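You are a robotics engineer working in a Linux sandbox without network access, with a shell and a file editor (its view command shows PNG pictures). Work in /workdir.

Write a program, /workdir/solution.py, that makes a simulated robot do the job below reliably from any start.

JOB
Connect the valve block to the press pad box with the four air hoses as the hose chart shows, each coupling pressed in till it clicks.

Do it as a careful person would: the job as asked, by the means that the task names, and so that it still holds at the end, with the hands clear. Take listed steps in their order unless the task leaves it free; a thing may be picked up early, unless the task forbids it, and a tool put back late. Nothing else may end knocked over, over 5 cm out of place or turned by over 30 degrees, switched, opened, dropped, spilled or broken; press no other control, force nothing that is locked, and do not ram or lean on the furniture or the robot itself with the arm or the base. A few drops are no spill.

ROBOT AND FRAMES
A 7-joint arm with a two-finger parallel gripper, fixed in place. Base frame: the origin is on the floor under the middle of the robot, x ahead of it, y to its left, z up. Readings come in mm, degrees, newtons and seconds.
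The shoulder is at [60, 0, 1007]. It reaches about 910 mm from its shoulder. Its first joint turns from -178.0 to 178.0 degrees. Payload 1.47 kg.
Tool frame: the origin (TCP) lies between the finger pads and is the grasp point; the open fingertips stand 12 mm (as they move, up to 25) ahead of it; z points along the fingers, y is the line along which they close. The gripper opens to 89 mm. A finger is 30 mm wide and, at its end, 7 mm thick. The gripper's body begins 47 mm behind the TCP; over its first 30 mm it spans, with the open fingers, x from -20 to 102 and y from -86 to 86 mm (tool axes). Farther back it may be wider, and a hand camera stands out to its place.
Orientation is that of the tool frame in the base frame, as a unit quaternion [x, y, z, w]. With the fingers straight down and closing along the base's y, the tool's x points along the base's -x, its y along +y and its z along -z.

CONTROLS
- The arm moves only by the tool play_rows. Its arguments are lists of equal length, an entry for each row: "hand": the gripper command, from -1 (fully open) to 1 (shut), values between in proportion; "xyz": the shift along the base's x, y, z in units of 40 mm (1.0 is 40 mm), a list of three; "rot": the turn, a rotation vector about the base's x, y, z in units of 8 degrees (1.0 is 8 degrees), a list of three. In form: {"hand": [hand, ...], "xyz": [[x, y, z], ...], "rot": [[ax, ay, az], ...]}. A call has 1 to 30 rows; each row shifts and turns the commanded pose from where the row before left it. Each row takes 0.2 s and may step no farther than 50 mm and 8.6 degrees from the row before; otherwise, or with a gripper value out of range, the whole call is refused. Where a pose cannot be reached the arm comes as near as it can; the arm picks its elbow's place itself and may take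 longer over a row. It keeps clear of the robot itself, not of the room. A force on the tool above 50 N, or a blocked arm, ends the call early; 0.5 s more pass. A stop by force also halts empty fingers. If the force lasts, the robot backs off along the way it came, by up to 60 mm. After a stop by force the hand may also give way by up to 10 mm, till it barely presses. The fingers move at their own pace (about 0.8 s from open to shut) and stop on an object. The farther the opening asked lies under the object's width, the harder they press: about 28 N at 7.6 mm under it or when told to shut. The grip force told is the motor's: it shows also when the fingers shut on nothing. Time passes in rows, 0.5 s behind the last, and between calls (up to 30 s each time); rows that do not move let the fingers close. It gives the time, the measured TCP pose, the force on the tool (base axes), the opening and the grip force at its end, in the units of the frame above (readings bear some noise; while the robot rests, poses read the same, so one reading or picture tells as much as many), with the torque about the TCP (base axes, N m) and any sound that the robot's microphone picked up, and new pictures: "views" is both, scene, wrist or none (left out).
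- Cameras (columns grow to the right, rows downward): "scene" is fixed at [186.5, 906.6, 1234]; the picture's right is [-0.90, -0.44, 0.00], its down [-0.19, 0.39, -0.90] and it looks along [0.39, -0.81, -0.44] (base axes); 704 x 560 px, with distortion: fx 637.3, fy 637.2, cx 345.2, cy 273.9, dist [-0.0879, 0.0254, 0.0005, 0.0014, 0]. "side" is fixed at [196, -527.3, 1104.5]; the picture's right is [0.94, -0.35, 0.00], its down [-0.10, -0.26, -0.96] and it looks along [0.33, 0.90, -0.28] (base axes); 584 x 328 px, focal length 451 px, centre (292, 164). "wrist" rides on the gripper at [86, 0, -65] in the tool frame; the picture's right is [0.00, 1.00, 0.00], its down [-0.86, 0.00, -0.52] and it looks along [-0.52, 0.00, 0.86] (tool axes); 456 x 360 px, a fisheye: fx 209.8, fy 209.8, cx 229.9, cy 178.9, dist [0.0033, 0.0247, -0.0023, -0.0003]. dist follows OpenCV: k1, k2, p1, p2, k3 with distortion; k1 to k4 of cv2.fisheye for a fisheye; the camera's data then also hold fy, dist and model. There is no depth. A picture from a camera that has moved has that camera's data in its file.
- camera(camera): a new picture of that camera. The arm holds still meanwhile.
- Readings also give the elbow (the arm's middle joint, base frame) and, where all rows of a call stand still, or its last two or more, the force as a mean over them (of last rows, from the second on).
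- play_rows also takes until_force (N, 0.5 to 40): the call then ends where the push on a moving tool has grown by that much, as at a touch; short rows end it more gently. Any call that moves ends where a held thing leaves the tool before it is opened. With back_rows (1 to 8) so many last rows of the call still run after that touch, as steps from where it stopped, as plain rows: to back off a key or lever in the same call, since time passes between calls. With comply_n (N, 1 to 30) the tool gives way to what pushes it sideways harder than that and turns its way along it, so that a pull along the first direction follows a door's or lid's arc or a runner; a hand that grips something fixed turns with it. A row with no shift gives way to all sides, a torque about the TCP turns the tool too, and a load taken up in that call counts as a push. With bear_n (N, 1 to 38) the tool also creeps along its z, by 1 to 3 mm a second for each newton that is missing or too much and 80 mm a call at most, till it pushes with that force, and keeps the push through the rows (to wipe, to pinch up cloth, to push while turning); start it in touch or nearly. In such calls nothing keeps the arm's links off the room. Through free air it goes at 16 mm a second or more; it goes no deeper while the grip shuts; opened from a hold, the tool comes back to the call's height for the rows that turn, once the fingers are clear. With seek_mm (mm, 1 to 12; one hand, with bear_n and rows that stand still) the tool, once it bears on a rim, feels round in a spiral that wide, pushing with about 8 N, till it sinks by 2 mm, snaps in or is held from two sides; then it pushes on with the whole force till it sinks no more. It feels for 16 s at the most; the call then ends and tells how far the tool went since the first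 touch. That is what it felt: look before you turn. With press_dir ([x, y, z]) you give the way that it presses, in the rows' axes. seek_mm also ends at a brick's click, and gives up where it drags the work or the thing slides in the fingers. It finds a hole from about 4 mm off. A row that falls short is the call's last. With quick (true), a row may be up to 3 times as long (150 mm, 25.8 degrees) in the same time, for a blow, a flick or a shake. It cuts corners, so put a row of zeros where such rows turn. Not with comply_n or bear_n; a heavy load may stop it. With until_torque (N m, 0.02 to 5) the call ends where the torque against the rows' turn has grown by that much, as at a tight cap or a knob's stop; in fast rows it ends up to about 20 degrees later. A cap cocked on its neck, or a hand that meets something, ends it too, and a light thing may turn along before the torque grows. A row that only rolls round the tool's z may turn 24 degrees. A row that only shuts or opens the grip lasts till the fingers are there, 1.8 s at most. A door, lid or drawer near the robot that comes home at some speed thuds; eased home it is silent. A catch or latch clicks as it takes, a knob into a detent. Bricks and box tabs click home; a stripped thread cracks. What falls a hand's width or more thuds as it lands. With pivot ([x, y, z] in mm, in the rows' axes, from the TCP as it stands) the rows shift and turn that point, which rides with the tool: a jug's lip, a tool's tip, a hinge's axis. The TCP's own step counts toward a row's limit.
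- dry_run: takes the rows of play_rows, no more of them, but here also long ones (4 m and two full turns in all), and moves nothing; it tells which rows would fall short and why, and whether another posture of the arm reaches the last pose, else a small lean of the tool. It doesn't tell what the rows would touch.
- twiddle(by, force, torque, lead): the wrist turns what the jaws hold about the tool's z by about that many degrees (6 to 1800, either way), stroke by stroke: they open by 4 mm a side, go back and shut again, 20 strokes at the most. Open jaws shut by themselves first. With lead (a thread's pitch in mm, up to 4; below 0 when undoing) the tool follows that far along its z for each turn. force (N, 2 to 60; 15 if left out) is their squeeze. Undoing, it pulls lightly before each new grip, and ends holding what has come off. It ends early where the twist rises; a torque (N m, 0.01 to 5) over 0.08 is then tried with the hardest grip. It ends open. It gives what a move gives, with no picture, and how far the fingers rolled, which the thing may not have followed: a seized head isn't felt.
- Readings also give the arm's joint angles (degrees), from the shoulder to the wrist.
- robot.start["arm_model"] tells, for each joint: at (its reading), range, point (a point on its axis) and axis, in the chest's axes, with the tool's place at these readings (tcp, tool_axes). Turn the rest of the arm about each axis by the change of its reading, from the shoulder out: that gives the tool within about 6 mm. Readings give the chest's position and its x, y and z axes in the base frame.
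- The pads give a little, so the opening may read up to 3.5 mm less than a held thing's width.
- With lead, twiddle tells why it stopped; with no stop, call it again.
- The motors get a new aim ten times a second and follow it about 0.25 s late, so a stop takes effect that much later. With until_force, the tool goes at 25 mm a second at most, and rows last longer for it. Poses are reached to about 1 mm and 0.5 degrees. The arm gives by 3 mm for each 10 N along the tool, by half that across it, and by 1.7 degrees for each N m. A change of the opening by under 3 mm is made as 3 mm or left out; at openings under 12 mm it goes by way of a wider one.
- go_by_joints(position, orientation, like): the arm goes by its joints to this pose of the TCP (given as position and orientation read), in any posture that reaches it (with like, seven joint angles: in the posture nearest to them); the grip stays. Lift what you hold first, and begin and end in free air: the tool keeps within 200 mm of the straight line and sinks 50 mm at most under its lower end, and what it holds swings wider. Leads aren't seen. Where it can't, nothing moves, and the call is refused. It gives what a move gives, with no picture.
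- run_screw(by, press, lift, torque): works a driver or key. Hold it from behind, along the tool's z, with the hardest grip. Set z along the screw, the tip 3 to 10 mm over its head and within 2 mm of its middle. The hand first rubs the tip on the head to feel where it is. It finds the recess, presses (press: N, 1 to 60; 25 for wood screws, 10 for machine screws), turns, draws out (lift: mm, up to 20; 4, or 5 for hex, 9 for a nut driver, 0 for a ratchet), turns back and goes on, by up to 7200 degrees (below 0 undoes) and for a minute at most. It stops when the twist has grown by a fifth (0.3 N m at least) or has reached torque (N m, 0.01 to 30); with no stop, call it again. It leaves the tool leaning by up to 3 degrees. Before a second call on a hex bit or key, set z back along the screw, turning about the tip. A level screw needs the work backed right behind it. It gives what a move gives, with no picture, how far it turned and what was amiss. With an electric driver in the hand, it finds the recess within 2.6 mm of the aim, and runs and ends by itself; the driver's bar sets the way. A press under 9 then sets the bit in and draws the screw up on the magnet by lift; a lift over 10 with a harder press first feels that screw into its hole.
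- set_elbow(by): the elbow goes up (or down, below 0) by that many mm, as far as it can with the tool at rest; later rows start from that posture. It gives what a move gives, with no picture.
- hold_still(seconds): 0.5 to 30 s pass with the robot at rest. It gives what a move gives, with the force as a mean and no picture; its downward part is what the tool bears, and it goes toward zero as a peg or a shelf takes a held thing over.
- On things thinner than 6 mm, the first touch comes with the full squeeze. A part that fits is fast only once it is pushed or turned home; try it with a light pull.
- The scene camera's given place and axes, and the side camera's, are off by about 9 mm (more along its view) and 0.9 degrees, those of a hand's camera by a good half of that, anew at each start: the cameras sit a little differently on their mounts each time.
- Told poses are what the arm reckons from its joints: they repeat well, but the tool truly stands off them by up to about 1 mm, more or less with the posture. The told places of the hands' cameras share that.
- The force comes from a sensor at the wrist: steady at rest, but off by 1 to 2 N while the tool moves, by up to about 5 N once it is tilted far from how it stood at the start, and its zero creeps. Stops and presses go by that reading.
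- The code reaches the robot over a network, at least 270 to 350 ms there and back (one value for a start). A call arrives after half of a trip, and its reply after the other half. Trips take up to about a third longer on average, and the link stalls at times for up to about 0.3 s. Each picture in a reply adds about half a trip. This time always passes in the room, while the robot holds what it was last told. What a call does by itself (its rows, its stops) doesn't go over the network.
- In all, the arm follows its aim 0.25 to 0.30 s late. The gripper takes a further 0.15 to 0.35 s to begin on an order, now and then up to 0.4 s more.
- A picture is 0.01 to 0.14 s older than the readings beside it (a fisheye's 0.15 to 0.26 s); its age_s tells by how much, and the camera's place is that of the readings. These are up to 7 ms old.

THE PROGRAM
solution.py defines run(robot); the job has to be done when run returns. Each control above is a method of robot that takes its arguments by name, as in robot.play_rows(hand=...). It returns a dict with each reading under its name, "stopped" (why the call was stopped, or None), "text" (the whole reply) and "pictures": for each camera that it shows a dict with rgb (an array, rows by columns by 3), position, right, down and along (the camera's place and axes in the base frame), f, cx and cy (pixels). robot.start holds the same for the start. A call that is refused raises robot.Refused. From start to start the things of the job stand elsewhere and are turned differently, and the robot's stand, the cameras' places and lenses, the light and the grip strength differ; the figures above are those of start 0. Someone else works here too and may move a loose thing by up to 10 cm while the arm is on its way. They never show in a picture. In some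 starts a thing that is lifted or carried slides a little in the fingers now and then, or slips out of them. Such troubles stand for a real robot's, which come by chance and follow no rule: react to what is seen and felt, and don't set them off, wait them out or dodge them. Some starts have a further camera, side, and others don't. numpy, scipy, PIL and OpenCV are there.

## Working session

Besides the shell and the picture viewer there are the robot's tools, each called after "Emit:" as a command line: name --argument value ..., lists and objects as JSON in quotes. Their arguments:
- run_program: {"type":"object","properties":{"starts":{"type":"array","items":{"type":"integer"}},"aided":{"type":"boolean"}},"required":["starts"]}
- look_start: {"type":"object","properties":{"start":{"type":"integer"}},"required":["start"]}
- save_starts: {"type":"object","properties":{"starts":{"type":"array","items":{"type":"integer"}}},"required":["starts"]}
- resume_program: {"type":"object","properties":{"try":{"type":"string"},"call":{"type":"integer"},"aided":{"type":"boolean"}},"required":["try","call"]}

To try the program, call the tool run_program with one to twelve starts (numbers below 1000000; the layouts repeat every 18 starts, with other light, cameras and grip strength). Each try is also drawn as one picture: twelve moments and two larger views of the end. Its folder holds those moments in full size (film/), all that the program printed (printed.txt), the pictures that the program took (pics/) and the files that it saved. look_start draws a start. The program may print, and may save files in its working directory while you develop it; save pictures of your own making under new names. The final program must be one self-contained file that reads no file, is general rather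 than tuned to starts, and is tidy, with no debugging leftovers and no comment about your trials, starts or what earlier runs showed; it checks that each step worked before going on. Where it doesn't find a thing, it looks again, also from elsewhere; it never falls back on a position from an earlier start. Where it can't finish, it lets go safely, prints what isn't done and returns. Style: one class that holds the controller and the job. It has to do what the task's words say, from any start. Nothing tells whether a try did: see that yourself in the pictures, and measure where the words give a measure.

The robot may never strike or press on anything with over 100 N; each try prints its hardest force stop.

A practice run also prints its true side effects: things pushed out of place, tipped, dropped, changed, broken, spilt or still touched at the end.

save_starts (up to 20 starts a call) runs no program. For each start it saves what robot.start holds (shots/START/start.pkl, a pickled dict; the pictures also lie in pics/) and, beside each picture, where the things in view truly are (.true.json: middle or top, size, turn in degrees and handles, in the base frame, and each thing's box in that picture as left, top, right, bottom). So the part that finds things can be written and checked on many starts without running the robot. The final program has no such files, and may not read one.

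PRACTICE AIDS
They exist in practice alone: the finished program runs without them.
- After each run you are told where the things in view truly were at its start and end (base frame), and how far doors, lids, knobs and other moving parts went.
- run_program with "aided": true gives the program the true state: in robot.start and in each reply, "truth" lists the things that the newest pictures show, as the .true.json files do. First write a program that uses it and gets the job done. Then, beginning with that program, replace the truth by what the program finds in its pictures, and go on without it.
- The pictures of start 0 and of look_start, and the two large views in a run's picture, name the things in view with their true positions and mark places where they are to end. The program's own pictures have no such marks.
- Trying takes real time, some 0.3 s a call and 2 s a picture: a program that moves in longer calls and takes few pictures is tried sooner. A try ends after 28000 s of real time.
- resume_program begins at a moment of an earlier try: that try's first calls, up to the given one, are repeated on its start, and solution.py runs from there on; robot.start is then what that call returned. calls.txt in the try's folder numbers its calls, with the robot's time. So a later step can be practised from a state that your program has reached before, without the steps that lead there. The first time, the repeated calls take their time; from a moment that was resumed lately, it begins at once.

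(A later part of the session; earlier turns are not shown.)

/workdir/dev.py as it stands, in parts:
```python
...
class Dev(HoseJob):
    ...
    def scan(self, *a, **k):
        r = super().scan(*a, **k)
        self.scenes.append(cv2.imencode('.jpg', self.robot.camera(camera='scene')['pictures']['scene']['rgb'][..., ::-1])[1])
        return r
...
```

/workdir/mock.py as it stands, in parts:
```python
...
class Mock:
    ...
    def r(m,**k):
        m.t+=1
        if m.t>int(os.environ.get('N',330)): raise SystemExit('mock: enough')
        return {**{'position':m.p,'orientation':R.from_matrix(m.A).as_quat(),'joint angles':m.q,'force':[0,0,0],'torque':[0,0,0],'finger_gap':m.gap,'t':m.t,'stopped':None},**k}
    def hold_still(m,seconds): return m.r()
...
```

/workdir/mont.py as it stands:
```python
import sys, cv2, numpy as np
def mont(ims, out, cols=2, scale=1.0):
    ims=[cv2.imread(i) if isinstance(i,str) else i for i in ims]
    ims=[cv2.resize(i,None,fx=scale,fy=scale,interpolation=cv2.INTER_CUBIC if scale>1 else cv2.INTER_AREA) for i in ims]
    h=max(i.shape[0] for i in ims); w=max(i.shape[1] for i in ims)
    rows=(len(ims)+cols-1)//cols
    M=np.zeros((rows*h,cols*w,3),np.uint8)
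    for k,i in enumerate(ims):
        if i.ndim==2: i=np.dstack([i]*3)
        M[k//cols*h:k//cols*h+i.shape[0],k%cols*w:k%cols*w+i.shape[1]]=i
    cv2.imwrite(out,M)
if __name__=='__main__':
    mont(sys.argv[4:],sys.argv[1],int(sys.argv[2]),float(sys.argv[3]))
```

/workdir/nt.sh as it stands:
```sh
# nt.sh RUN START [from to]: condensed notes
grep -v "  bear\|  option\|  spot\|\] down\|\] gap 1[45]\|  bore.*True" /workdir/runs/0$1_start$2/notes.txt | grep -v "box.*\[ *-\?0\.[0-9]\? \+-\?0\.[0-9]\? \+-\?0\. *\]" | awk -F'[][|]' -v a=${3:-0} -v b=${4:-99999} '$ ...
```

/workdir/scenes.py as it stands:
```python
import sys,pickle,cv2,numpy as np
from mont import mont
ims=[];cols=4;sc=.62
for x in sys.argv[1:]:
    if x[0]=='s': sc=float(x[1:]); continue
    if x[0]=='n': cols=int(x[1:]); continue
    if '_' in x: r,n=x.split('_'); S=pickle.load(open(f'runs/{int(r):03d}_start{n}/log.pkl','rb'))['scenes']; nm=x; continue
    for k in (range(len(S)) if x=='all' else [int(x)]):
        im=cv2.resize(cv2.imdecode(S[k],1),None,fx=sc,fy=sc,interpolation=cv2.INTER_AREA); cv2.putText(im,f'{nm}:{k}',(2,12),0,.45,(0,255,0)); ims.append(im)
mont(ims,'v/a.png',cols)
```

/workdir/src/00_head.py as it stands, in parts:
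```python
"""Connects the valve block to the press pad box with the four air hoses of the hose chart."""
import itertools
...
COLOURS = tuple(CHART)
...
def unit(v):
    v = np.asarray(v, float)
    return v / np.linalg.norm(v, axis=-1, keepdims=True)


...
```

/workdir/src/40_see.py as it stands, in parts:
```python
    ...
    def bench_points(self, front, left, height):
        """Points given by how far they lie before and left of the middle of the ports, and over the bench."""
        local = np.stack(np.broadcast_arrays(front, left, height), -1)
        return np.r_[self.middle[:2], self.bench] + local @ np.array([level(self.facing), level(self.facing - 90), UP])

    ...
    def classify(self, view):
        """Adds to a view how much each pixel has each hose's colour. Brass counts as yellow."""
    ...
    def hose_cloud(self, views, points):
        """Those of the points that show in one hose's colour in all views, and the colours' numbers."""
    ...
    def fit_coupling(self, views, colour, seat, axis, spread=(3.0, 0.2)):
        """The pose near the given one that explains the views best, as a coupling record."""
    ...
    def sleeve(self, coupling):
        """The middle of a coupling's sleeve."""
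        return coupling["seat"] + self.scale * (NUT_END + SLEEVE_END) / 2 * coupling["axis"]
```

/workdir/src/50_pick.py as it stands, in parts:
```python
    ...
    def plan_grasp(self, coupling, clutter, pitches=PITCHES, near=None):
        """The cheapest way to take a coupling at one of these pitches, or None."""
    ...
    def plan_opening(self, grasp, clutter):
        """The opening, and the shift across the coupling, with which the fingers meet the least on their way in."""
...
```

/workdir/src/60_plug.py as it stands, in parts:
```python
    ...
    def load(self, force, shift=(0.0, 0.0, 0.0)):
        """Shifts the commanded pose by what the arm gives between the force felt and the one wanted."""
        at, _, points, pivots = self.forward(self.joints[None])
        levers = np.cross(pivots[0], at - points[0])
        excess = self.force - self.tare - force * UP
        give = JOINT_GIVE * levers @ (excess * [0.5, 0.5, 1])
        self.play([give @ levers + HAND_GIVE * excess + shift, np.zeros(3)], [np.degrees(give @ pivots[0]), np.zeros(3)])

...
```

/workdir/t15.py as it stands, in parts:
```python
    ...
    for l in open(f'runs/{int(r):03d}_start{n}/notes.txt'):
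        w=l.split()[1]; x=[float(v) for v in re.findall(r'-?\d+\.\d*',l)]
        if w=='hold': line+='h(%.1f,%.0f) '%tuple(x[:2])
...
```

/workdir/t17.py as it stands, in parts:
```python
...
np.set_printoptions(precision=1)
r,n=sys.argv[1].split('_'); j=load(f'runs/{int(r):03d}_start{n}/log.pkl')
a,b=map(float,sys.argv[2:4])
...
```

View /workdir/v/a.png

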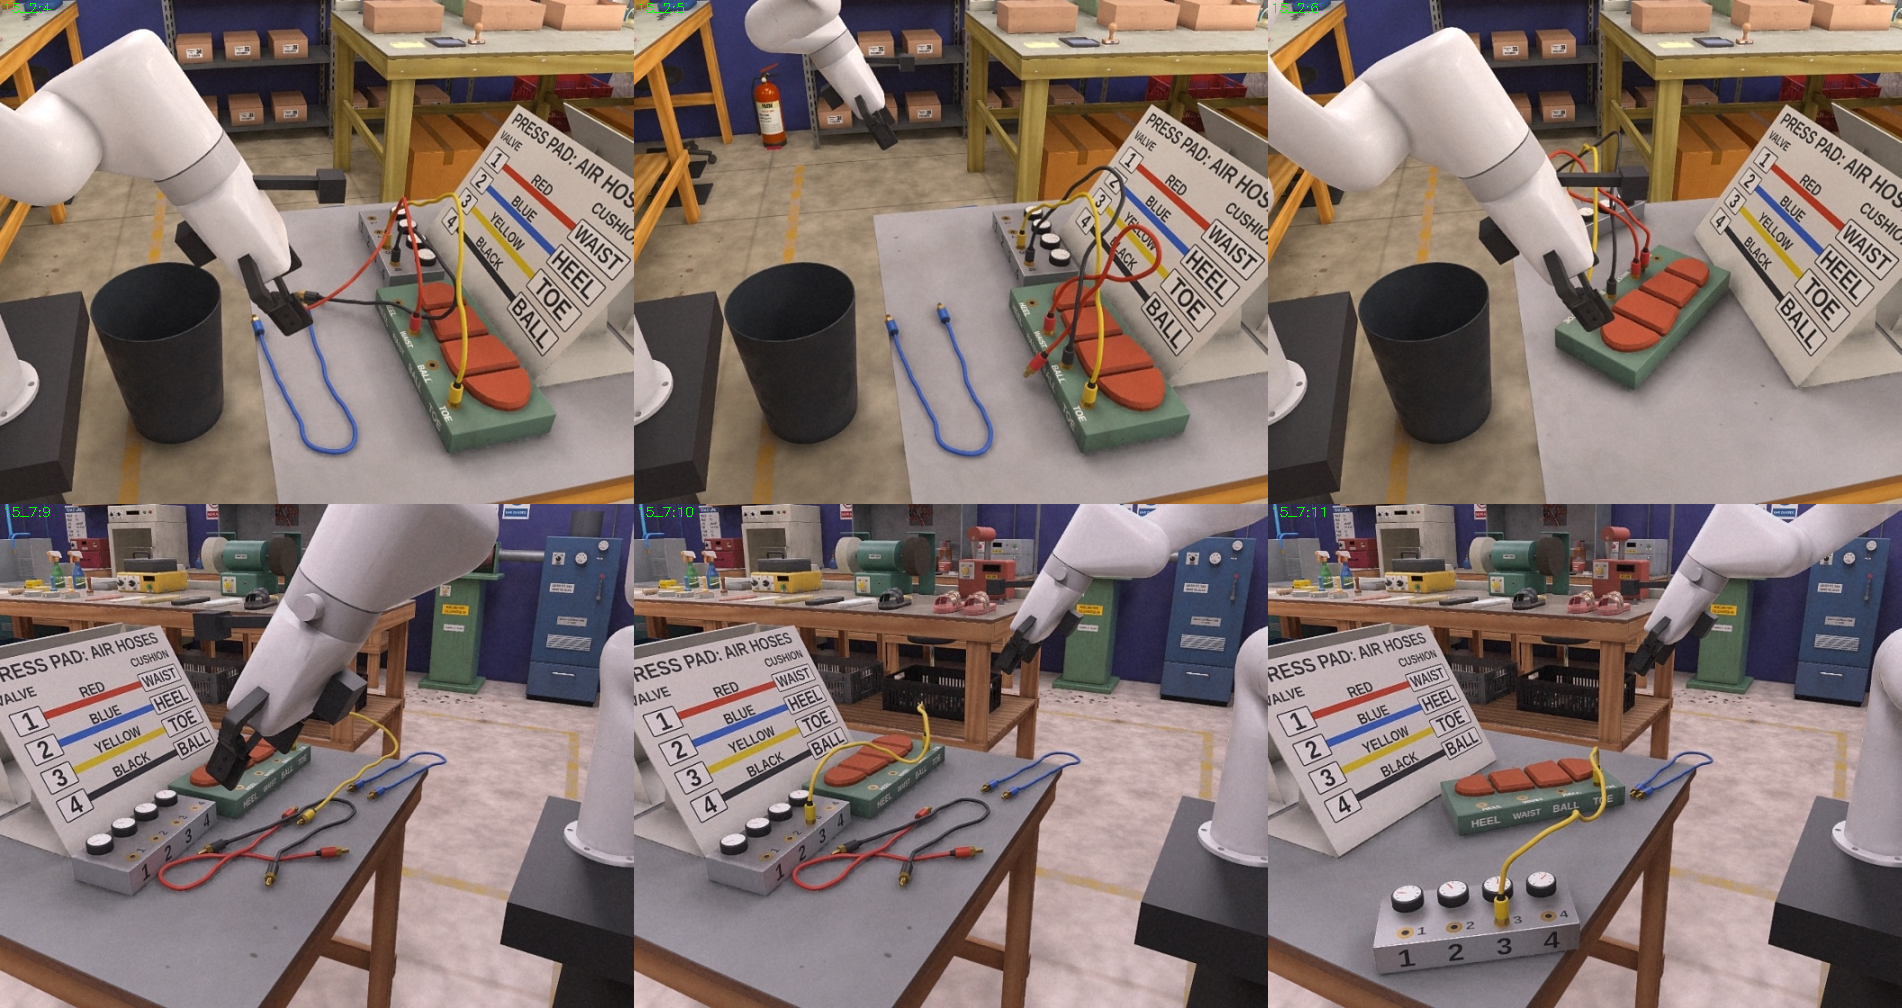

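```bash
cd /workdir && cat > t18.py <<'EOF'
import pickle,json,glob,cv2,numpy as np
from mont import mont
ims=[]
for n in range(18):
    s=pickle.load(open(f'shots/{n}/start.pkl','rb')); v=s['pictures']['scene']
    T=json.load(open(glob.glob(f'shots/{n}/pics/*scene*.true.json')[0])); T=T if isinstance(T,list) else T['things']
    C=np.array([t['centre'] for t in T if 'coupl' in t['name']]); z=np.median(C[:,2])-3
    B=np.array([t['centre'] for t in T if t['name'] in('valve block','press pad box','press pad')]); m=B.mean(0)
    u,w=np.meshgrid(np.arange(-560,560,1.8),np.arange(-30,380,1.8))
    P=np.dstack([m[0]-w,m[1]-u,0*u+z])-v['position']
    L=P@np.array([v['right'],v['down'],v['along']]).T
    px=cv2.projectPoints(L.reshape(-1,3),np.zeros(3),np.zeros(3),np.array([[v['f'],0,v['cx']],[0,v.get('fy',v['f']),v['cy']],[0,0,1]]),np.array(v.get('dist',[0]*5),float))[0].reshape(*u.shape,2)
    im=cv2.remap(v['rgb'][...,::-1].copy(),px.astype(np.float32),None,cv2.INTER_CUBIC); cv2.putText(im,str(n),(3,20),0,.7,(0,255,0),2); ims.append(im)
mont(ims,'v/a.png',3)
EOF
python t18.py; grep -n "def trace_hose" -A28 old/src13/40_see.py
```

```text
68:    def trace_hose(self, views, coupling):
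69-        """The course of a hose from one of its couplings on, and how clearly each point of it shows."""
70-        kind = COLOURS.index(coupling["colour"])
71-        images = []
72-        for view in views:
73-            own = cv2.GaussianBlur(view["classes"][..., kind] * view["slender"][..., kind], (0, 0), 1.2)
74-            unknown = np.maximum(view["classes"][..., :4].max(-1), 1 - view["open"])
75-            images.append(np.maximum(own * view["open"], 0.45 * unknown) - np.float32(0.45))
76-        paths = (coupling["seat"] + self.scale * BOOT_END * coupling["axis"])[None, None]
77-        ways, marks, totals = -coupling["axis"][None], np.zeros((1, 1)), np.zeros(1)
78-        for _ in range(int(self.scale * HOSE_LENGTH / HOSE_STEP)):
79-            parents = np.arange(5000) % len(ways)
80-            bends = self.random.normal(size=(len(parents), 3)) * 0.2
81-            turned = unit(ways[parents] + bends)
82-            points = paths[parents, -1] + HOSE_STEP * turned
83-            shown = np.array([self.sample(view, image, points[None])[0] for view, image in zip(views, images)])
84-            shown = (shown + np.minimum(shown, 0)).mean(0)
85-            height = points[:, 2] - self.bench
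86-            on_bench = (points - self.middle) @ level(self.facing) < 210
87-            blocked = (self.fixture_distance(points) < 0) | (height < 1) & on_bench
88-            sums = totals[parents] + shown - 0.7 * ((turned - ways[parents]) ** 2).sum(1) - 0.3 * blocked - 0.04 * ramp(abs(height - 4), 0, 20)
89-            order = np.argsort(-sums)
90-            keep = order[np.sort(np.unique(np.round(points[order] / 3) @ [1e6, 1e3, 1], return_index=True)[1])[:400]]
91-            paths = np.concatenate([paths[parents[keep]], points[keep, None]], 1)
92-            ways, marks, totals = turned[keep], np.c_[marks[parents[keep]], shown[keep]], sums[keep]
93-        return paths[0], marks[0]
94-
95-    # ------------------------------------------------------------------ couplings
96-/workdir/t18.py:8: RuntimeWarning: Mean of empty slice.
  B=np.array([t['centre'] for t in T if t['name'] in('valve block','press pad box','press pad')]); m=B.mean(0)
numpy/_core/_methods.py:144: RuntimeWarning: invalid value encountered in scalar divide
  ret = ret.dtype.type(ret / rcount)
Traceback (most recent call last):
  File "/workdir/t18.py", line 10, in <module>
    P=np.dstack([m[0]-w,m[1]-u,0*u+z])-v['position']
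                 ~^^^
IndexError: invalid index to scalar variable.
```

View /workdir/v/a.png

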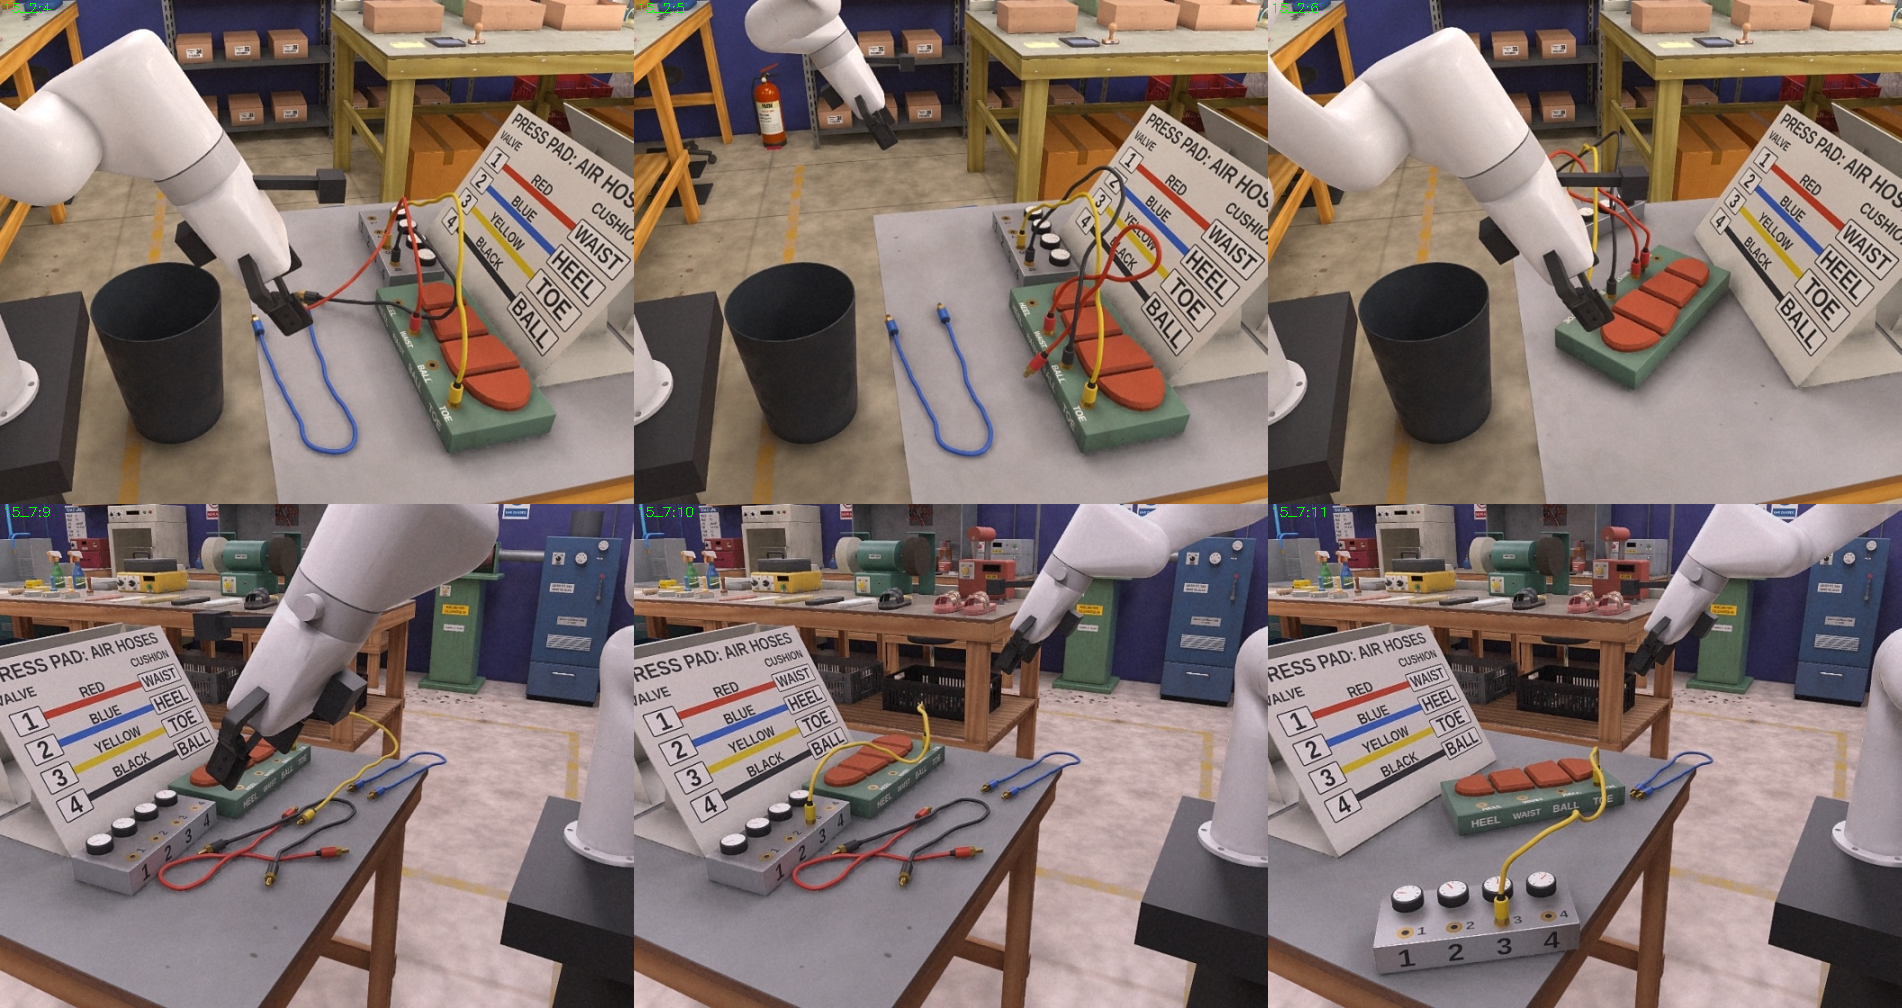

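```bash
cd /workdir && sed -i "s/^    B=np.array.*/    m=C.mean(0)+[150,0,0]/" t18.py && python t18.py && echo ok
```

```text
ok
```

View /workdir/v/a.png

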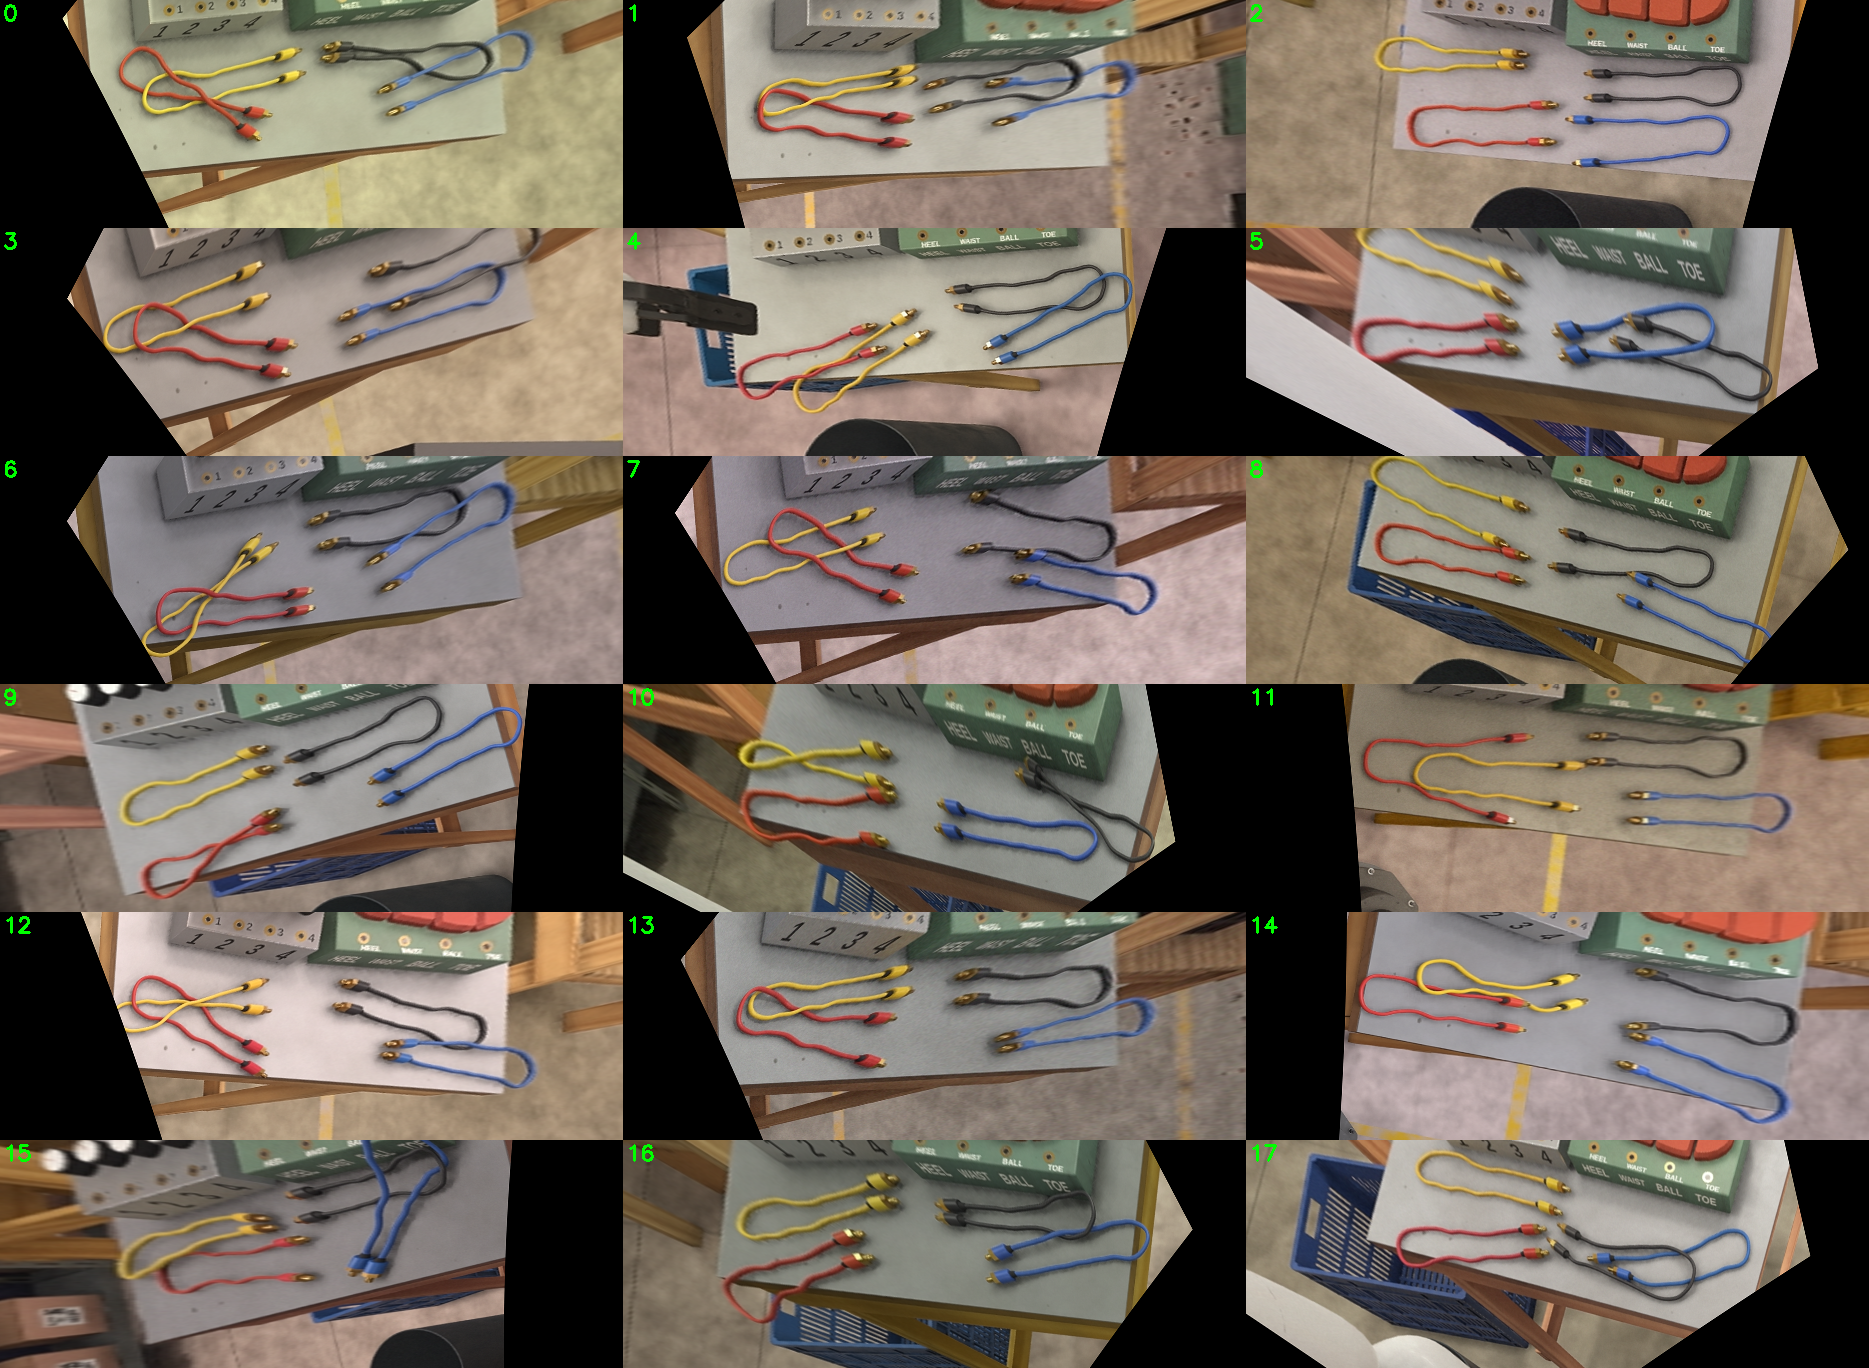

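```bash
cd /workdir && cp -r src old/src15 && cat > t19.py <<'EOF'
from off import *
import re
out=[]
for nm in sys.argv[1:]:
    r,n=nm.split('_'); j=load(f'runs/{int(r):03d}_start{n}/log.pkl')
    for k,l in enumerate(j.notes):
        if l.split()[1]!='pick': continue
        i=int(re.search(r'\|(\d+)\]',l)[1]); x=[float(v) for v in re.findall(r'-?\d+\.?\d*',l.split('pick')[1])]
        j.ports,j.seated=j.log[i-1]['ports'],j.log[i-1]['seated']
        V=[j.classify(dict(v)) for v in j.log[i-7:i]]
        S=[v for v in V if v['tag']=='scan']; I=[v for v in V if v['tag']=='inspect']
        c=j.fit_coupling(I,l.split()[2],j.bench_points(*x[1:4]),unit(x[4:7]),(1.5,.08))
        j.joints=I[-1]['joints']
        grid=j.sleeve(c)+np.mgrid[-60:61:4,-60:61:4,-60:61:4].reshape(3,-1).T; grid[:,2]=j.bench+3+4*np.round((grid[:,2]-j.bench-3)/4)
        P,K=j.hose_cloud(S,grid[grid[:,2]>j.bench+2])
        g=j.plan_grasp(c,P,near=I[-1]['axes'])
        if g is None: continue
        al=(P-c['seat'])@c['axis']; rad=np.linalg.norm(P-c['seat']-al[:,None]*c['axis'],axis=1)
        own=(K==COLOURS.index(c['colour']))|(K==2)&(al>-14)&(al<16)|(K==3)
        res=[j.plan_opening(g,np.repeat(P[rad>np.where(own,R,8)],8,0)) for R in (11,13)]
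        dn=[m for m in j.notes[k+1:k+4] if m.split()[1] in('down','wiggled')]
        print(nm,i,c['colour'],'close',x[-3:],'scan',np.round(res,1).tolist(),'short',[float(re.findall(r'-?\d+\.\d*',m)[2]) for m in dn])
EOF
python t19.py 15_0 15_2 15_3 15_5 15_7 | grep -v "close \[0\..*scan \[\[0\..*short \[-\?[01]\..\]"
```

```text
15_0 13 yellow close [0.5, 28.0, 1.6] scan [[27.0, 20.0, 2.5], [17.7, 20.0, 2.5]] short [0.2]
15_0 27 yellow close [0.1, 28.0, 0.0] scan [[4.3, 28.0, 0.0], [0.0, 28.0, 0.0]] short [-0.2]
15_0 37 red close [0.1, 28.0, 0.0] scan [[17.6, 28.0, 0.0], [13.3, 28.0, 0.0]] short [0.2]
15_0 48 red close [16.3, 20.0, 0.0] scan [[6.5, 20.0, 2.5], [3.7, 20.0, 1.3]] short [0.9]
15_0 58 red close [25.4, 28.0, -6.5] scan [[4.1, 20.0, -1.9], [3.3, 20.0, -1.9]] short [0.4]
15_0 68 black close [20.7, 28.0, 6.5] scan [[45.7, 28.0, 6.5], [34.3, 28.0, 6.5]] short [8.9, 1.0]
15_0 78 blue close [0.1, 28.0, 0.0] scan [[18.7, 28.0, 0.0], [11.7, 28.0, 0.0]] short [1.1]
15_0 89 blue close [1.0, 24.0, 2.3] scan [[0.5, 28.0, 0.0], [0.0, 28.0, 0.0]] short [-0.4]
15_0 106 blue close [48.2, 20.0, -0.6] scan [[7.5, 20.0, 0.0], [7.2, 20.0, 0.0]] short [-0.5]
15_0 113 black close [0.0, 28.0, 0.0] scan [[12.3, 28.0, 1.6], [8.5, 28.0, 1.6]] short [1.1]
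15_0 120 blue close [50.7, 20.0, -2.5] scan [[10.3, 20.0, 0.6], [7.1, 20.0, 1.3]] short [8.1, 7.5]
15_0 127 blue close [44.5, 20.0, 1.9] scan [[5.8, 20.0, -1.3], [3.9, 20.0, -0.6]] short [-0.1]
15_0 144 blue close [31.3, 20.0, -2.5] scan [[4.0, 24.0, 0.0], [2.3, 24.0, 0.0]] short [0.6]
15_2 13 black close [0.0, 28.0, 0.0] scan [[20.8, 20.0, -2.2], [15.0, 20.0, -2.2]] short [-0.1]
15_2 23 yellow close [18.7, 28.0, 6.2] scan [[41.7, 28.0, 6.2], [30.2, 28.0, 6.2]] short [1.9]
15_2 33 red close [6.9, 28.0, 6.2] scan [[26.7, 28.0, 0.0], [18.1, 28.0, 0.0]] short [-0.2]
15_2 43 yellow close [6.1, 24.0, -3.2] scan [[9.5, 20.0, -0.6], [4.3, 28.0, 0.0]] short [0.5]
15_2 53 black close [2.4, 20.0, -0.6] scan [[2.5, 24.0, -1.1], [1.4, 24.0, -1.1]] short [0.6]
15_2 64 red close [22.0, 20.0, 0.0] scan [[4.0, 24.0, 1.1], [2.5, 24.0, 1.1]] short [0.4]
15_2 87 red close [2.2, 20.0, -1.1] scan [[21.1, 20.0, -0.6], [20.6, 20.0, -0.6]] short [1.7]
15_3 14 yellow close [1.7, 24.0, 0.0] scan [[29.3, 20.0, 1.6], [21.0, 20.0, 1.6]] short [-0.3]
15_3 28 red close [22.7, 20.0, -2.2] scan [[27.0, 28.0, -6.2], [20.6, 28.0, -6.2]] short [0.9]
15_3 77 red close [4.5, 20.0, 0.0] scan [[2.8, 24.0, 1.0], [1.6, 24.0, 0.0]] short [-0.9]
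15_3 84 black close [0.0, 28.0, 0.0] scan [[18.7, 28.0, 0.0], [11.7, 28.0, 0.0]] short [-0.1]
15_3 94 black close [18.9, 20.0, 0.0] scan [[20.7, 20.0, 1.6], [16.8, 20.0, 0.5]] short [9.7, 6.3]
15_3 108 black close [29.9, 20.0, 2.2] scan [[10.8, 20.0, 1.6], [7.3, 20.0, 1.6]] short [0.5]
15_3 122 red close [3.5, 20.0, -0.5] scan [[3.9, 28.0, 0.0], [1.7, 28.0, 0.0]] short [0.0]
15_3 133 red close [8.3, 20.0, 1.6] scan [[6.2, 20.0, 2.2], [5.6, 24.0, 4.2]] short [2.3]
15_5 13 yellow close [0.0, 28.0, 0.0] scan [[18.7, 28.0, 0.0], [11.2, 28.0, 0.0]] short [0.2]
15_5 23 yellow close [24.9, 28.0, -6.3] scan [[4.4, 28.0, -6.3], [2.3, 28.0, -6.3]] short [-0.4]
15_5 33 black close [0.0, 28.0, 0.0] scan [[17.1, 28.0, 0.0], [12.3, 28.0, 0.0]] short [0.2]
15_5 43 blue close [52.0, 20.0, -2.3] scan [[12.5, 20.0, -1.7], [10.4, 20.0, -1.1]] short [12.4, 11.6]
15_5 50 blue close [31.0, 28.0, 6.3] scan [[6.3, 28.0, 1.6], [3.6, 28.0, 1.6]] short [-0.1]
15_5 60 red close [0.1, 28.0, 0.0] scan [[19.2, 28.0, 0.0], [11.2, 28.0, 0.0]] short [0.0]
15_5 85 red close [1.1, 28.0, 0.0] scan [[2.1, 28.0, 0.0], [0.5, 28.0, 0.0]] short [0.1]
15_5 95 blue close [32.2, 28.0, -6.3] scan [[13.1, 20.0, -1.7], [9.3, 20.0, -2.3]] short [15.9, 14.0]
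15_5 102 black close [21.1, 28.0, 6.3] scan [[12.1, 28.0, 4.7], [8.1, 28.0, 4.7]] short [14.4, 13.2]
15_5 109 blue close [27.9, 28.0, -6.3] scan [[18.0, 24.0, -4.3], [12.0, 24.0, -4.3]] short [12.0, 10.5]
15_5 116 black close [9.9, 20.0, -1.1] scan [[13.0, 28.0, 3.1], [10.3, 28.0, 3.1]] short [0.6]
15_5 123 black close [1.4, 24.0, -2.1] scan [[0.0, 28.0, 0.0], [0.0, 28.0, 0.0]] short [-0.1]
15_5 133 blue close [0.9, 28.0, 0.0] scan [[19.8, 20.0, 0.6], [15.1, 20.0, 0.6]] short [0.2]
15_7 13 yellow close [0.2, 28.0, -1.7] scan [[17.4, 20.0, 1.3], [11.3, 20.0, 1.3]] short [0.2]
15_7 23 yellow close [23.0, 20.0, -0.7] scan [[14.1, 20.0, -1.3], [12.3, 20.0, -1.3]] short [14.0, 13.8]
15_7 30 yellow close [18.8, 20.0, 2.7] scan [[18.0, 20.0, -2.0], [15.8, 20.0, -2.0]] short [11.1, 10.1]
15_7 41 red close [23.5, 20.0, 0.7] scan [[34.1, 20.0, 0.7], [26.9, 20.0, 0.7]] short [19.2, 16.5]
15_7 48 yellow close [15.1, 20.0, -1.3] scan [[26.1, 20.0, 1.3], [23.9, 20.0, 1.3]] short [12.5, 12.1]
15_7 55 black close [0.0, 28.0, -1.7] scan [[11.2, 28.0, -1.7], [5.3, 28.0, -1.7]] short [0.2]
15_7 65 black close [16.5, 20.0, 2.7] scan [[6.1, 24.0, -1.2], [5.6, 24.0, -1.2]] short [0.6]
15_7 76 yellow close [14.0, 28.0, 6.7] scan [[37.7, 28.0, 6.7], [27.0, 28.0, 6.7]] short [-0.1]
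15_7 87 black close [14.6, 20.0, 1.3] scan [[10.2, 20.0, 0.0], [5.5, 28.0, -1.7]] short [-0.0]
15_7 98 blue close [22.1, 20.0, -2.7] scan [[14.8, 28.0, -6.7], [7.8, 28.0, -6.7]] short [1.5]
15_7 109 blue close [0.0, 28.0, -1.7] scan [[2.1, 28.0, -1.7], [0.0, 28.0, -1.7]] short [1.1]
15_7 120 blue close [0.0, 28.0, -1.7] scan [[1.1, 28.0, -1.7], [0.0, 28.0, -1.7]] short [-0.1]
15_7 131 blue close [0.0, 28.0, -1.7] scan [[4.3, 28.0, -1.7], [2.1, 28.0, -1.7]] short [0.2]
```

```bash
cd /workdir && grep -h "refused\|STOPPED" runs/015_start*/notes.txt | sed 's/  */ /g' | grep -v sank | cut -c1-170 | awk '{k=$2 $3 $7 $8 $9; if(n[$2]++<14) print}'; cat > t20.py <<'EOF'
from off import *
np.set_printoptions(precision=0)
for n in (0,2,3,5,7):
    j=load(f'runs/015_start{n}/log.pkl'); print(n,j.middle,round(j.facing))
    for v in [v for v in j.log if v['tag']=='scan'][:4]: print('   ',v['place'],round(np.degrees(np.arccos(-v['axes'][2,2]))),v['joints'])
print(j.arm['range'].T)
EOF
python t20.py; W=150 sh nt.sh 15 3 150 900 | head -30
```

```text
[738|58] refused [ 56.3 45.3 7.6 80.4 115.3 -35.6 -91.2]
[1047|78] refused [ 58.3 35. 0.8 99.3 107.1 -26.9 -79.9]
[310|27] refused [-29.6 -42. 37. 159.5 35.1 30.8 -13. ]
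[725|58] refused [-19.7 -45.2 31.5 162.9 26.9 31.4 -2.8]
[934|73] refused [-23.4 -42.6 32. 161.4 28.9 30.1 -7.3]
[327|28] refused [ 67.8 48.3 12.3 76.1 112.9 -40.5 -89.9]
[468|37] STOPPED stopped in row 2: the held thing left the tool; the commanded pose is now the measured one
[487|37] STOPPED stopped in row 2: the held thing left the tool; the commanded pose is now the measured one
[1155|96] STOPPED stopped in row 8: the held thing left the tool; the commanded pose is now the measured one
[1558|119] refused [119.9 42.5 -58.7 107.8 41.3 1.1 4.9]
[1577|119] refused [119.9 42.5 -58.7 107.8 41.3 1.1 4.9]
[1863|135] STOPPED stopped in row 2: the held thing left the tool; the commanded pose is now the measured one
[576|44] refused [ -67.8 -63.4 49.8 145.6 -120.5 -63.1 144.5]
[661|50] refused [ 70.7 29.2 -21.9 112.9 112.4 -23.7 -69.7]
[1106|85] refused [ 52.7 35.7 1.4 98.4 110.8 -35. -75. ]
[1199|91] refused [ -77.1 -36.4 36.2 145.6 -130.5 -48.7 120.4]
[1803|133] refused [ 80.3 0.9 -51.7 162.1 41.9 -29.2 -16. ]
0 [634. 293. 769.] 184
    [467.  49. 961.] 29 [ 11. -29.  -4. 156.  -8.  23.   9.]
    [392. 212. 961.] 29 [ 15. -33.  23. 156.  -7.  30.  39.]
    [474. 342. 962.] 29 [ 38.   0.   6. 126. -32.  36.  64.]
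    [382. 506. 961.] 29 [ 67.  16.  -3. 104. -32.  50.  80.]
2 [677.  60. 767.] 172
    [ 463. -144.  957.] 29 [  6. -26. -29. 153. -13.  23.  -5.]
    [423.  30. 957.] 29 [  6. -40.   1. 164. -14.  28.  25.]
    [530. 140. 958.] 29 [ 16. -10.   3. 138. -28.  28.  49.]
    [474. 320. 958.] 29 [ 26.   0.  19. 125. -35.  42.  76.]
3 [525. 422. 769.] 190
    [385. 162. 959.] 29 [ 52. -42. -22. 161. -43.  38.  50.]
    [293. 314. 959.] 29 [ 61. -26.   2. 151. -34.  42.  75.]
    [360. 452. 959.] 29 [ 58.   4.   5. 121. -36.  43.  77.]
    [252. 605. 959.] 29 [ 84.  25.  -5.  90. -30.  58.  85.]
5 [611. 135. 774.] 169
    [387. -56. 964.] 29 [ -77.  -38.   41.  144. -129.  -49.  125.]
    [356. 121. 964.] 29 [ 20. -49.  12. 165. -14.  43.  50.]
    [469. 225. 965.] 29 [ 30. -12.   6. 138. -32.  38.  69.]
    [424. 406. 964.] 29 [ 57.   7.   0. 114. -34.  53.  88.]
7 [610. 189. 766.] 183
    [439. -51. 959.] 29 [ 22. -41. -35. 159. -31.  30.   9.]
    [366. 112. 959.] 29 [  79.  -27.  -31.  144.  132.  -48. -105.]
    [451. 240. 959.] 29 [ 32. -15.   4. 143. -29.  30.  55.]
    [363. 406. 959.] 29 [ 55.  -2.   6. 127. -36.  45.  81.]
[[-175. -116. -175.   -3. -175.  -95. -175.]
 [ 175.  118.  175.  181.  175.  178.  175.]]
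[156|16] in [-0. 0.3 8.2] [0.7 0.7 5.3]
[168|16] bore [-0.3 0.2 2.4] [-1.8 0.1 23.9] 15.9 False
[204|17] RESULT yellow TOE True
[275|28] pick red 0.79 [241.8 -20.2 8.1] [-1. -0. 0.] 158 0 6.7 0.6 22.7 20 -2.2
[316|28] HEARD thud
[327|28] CREEP [ -44.2 1. 63.5 -33.9 85.9 -45. -114.6] [ 0. 0.3 -0.3] None
[327|28] refused [ 67.8 48.3 12.3 76.1 112.9 -40.5 -89.9]
[344|31] hold 1.3 1.0 -1.09 -0.64
[359|32] in [-0.2 -0.3 11.5] [-0.6 -0.2 5.9]
[377|32] seek [-1.5 -3.2 5.6] [3.3 4.3 5.6]
[389|32] bore [-0.1 0.9 4.9] [ 1.2 3.5 23.1] 15.9 False
[397|32] HELD BACK [ 2.9 2. 13.1] [ 0.5 0.1 -0.2] r 3: F
[409|32] bore [-0.9 0.3 -3.5] [-1.4 -1. 20.2] 15.1 False
[422|33] RESULT red 1 True
[466|37] HELD BACK [1.2 0.7 9.8] [-0.1 0.1 -0.9] r 3: F
[468|37] STOPPED r 2: the held thing left the tool; the commanded pose is now the measured one
[483|37] bore [-4.2 -2.4 -5.7] [-6.4 -5.3 23. ] 12.4 False
[487|37] STOPPED r 2: the held thing left the tool; the commanded pose is now the measured one
[564|46] not there None
[564|46] RESULT yellow 3 False
[625|54] not there None
[625|54] RESULT yellow 3 False
[702|62] gap 5.1 [ 0.3 0.2 -0.2]
[722|62] RESULT red tug True
[770|70] SEAT 1 False 0.57 [-5.9 -5.8 3.2] False
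[782|70] not there None
[782|70] RESULT yellow 3 False
[830|77] pick red 0.66 [ 1.9 224.4 43.4] [-0.2 -0. -1. ] 158 0 11 0.8 4.5 20 0.0
[845|77] HELD BACK [-0.1 0. 14.7] [0.4 0.3 0. ] r 1: F
[846|77] HELD BACK [-23.6 -3.5 17.7] [ 0.1 0.1 -0.1] r 1: F
```

```bash
cd /workdir && python scenes.py s.66 n4 15_3 0 1 3 5 15_7 0 1 15_2 1 2
```

```text
(no output)
```

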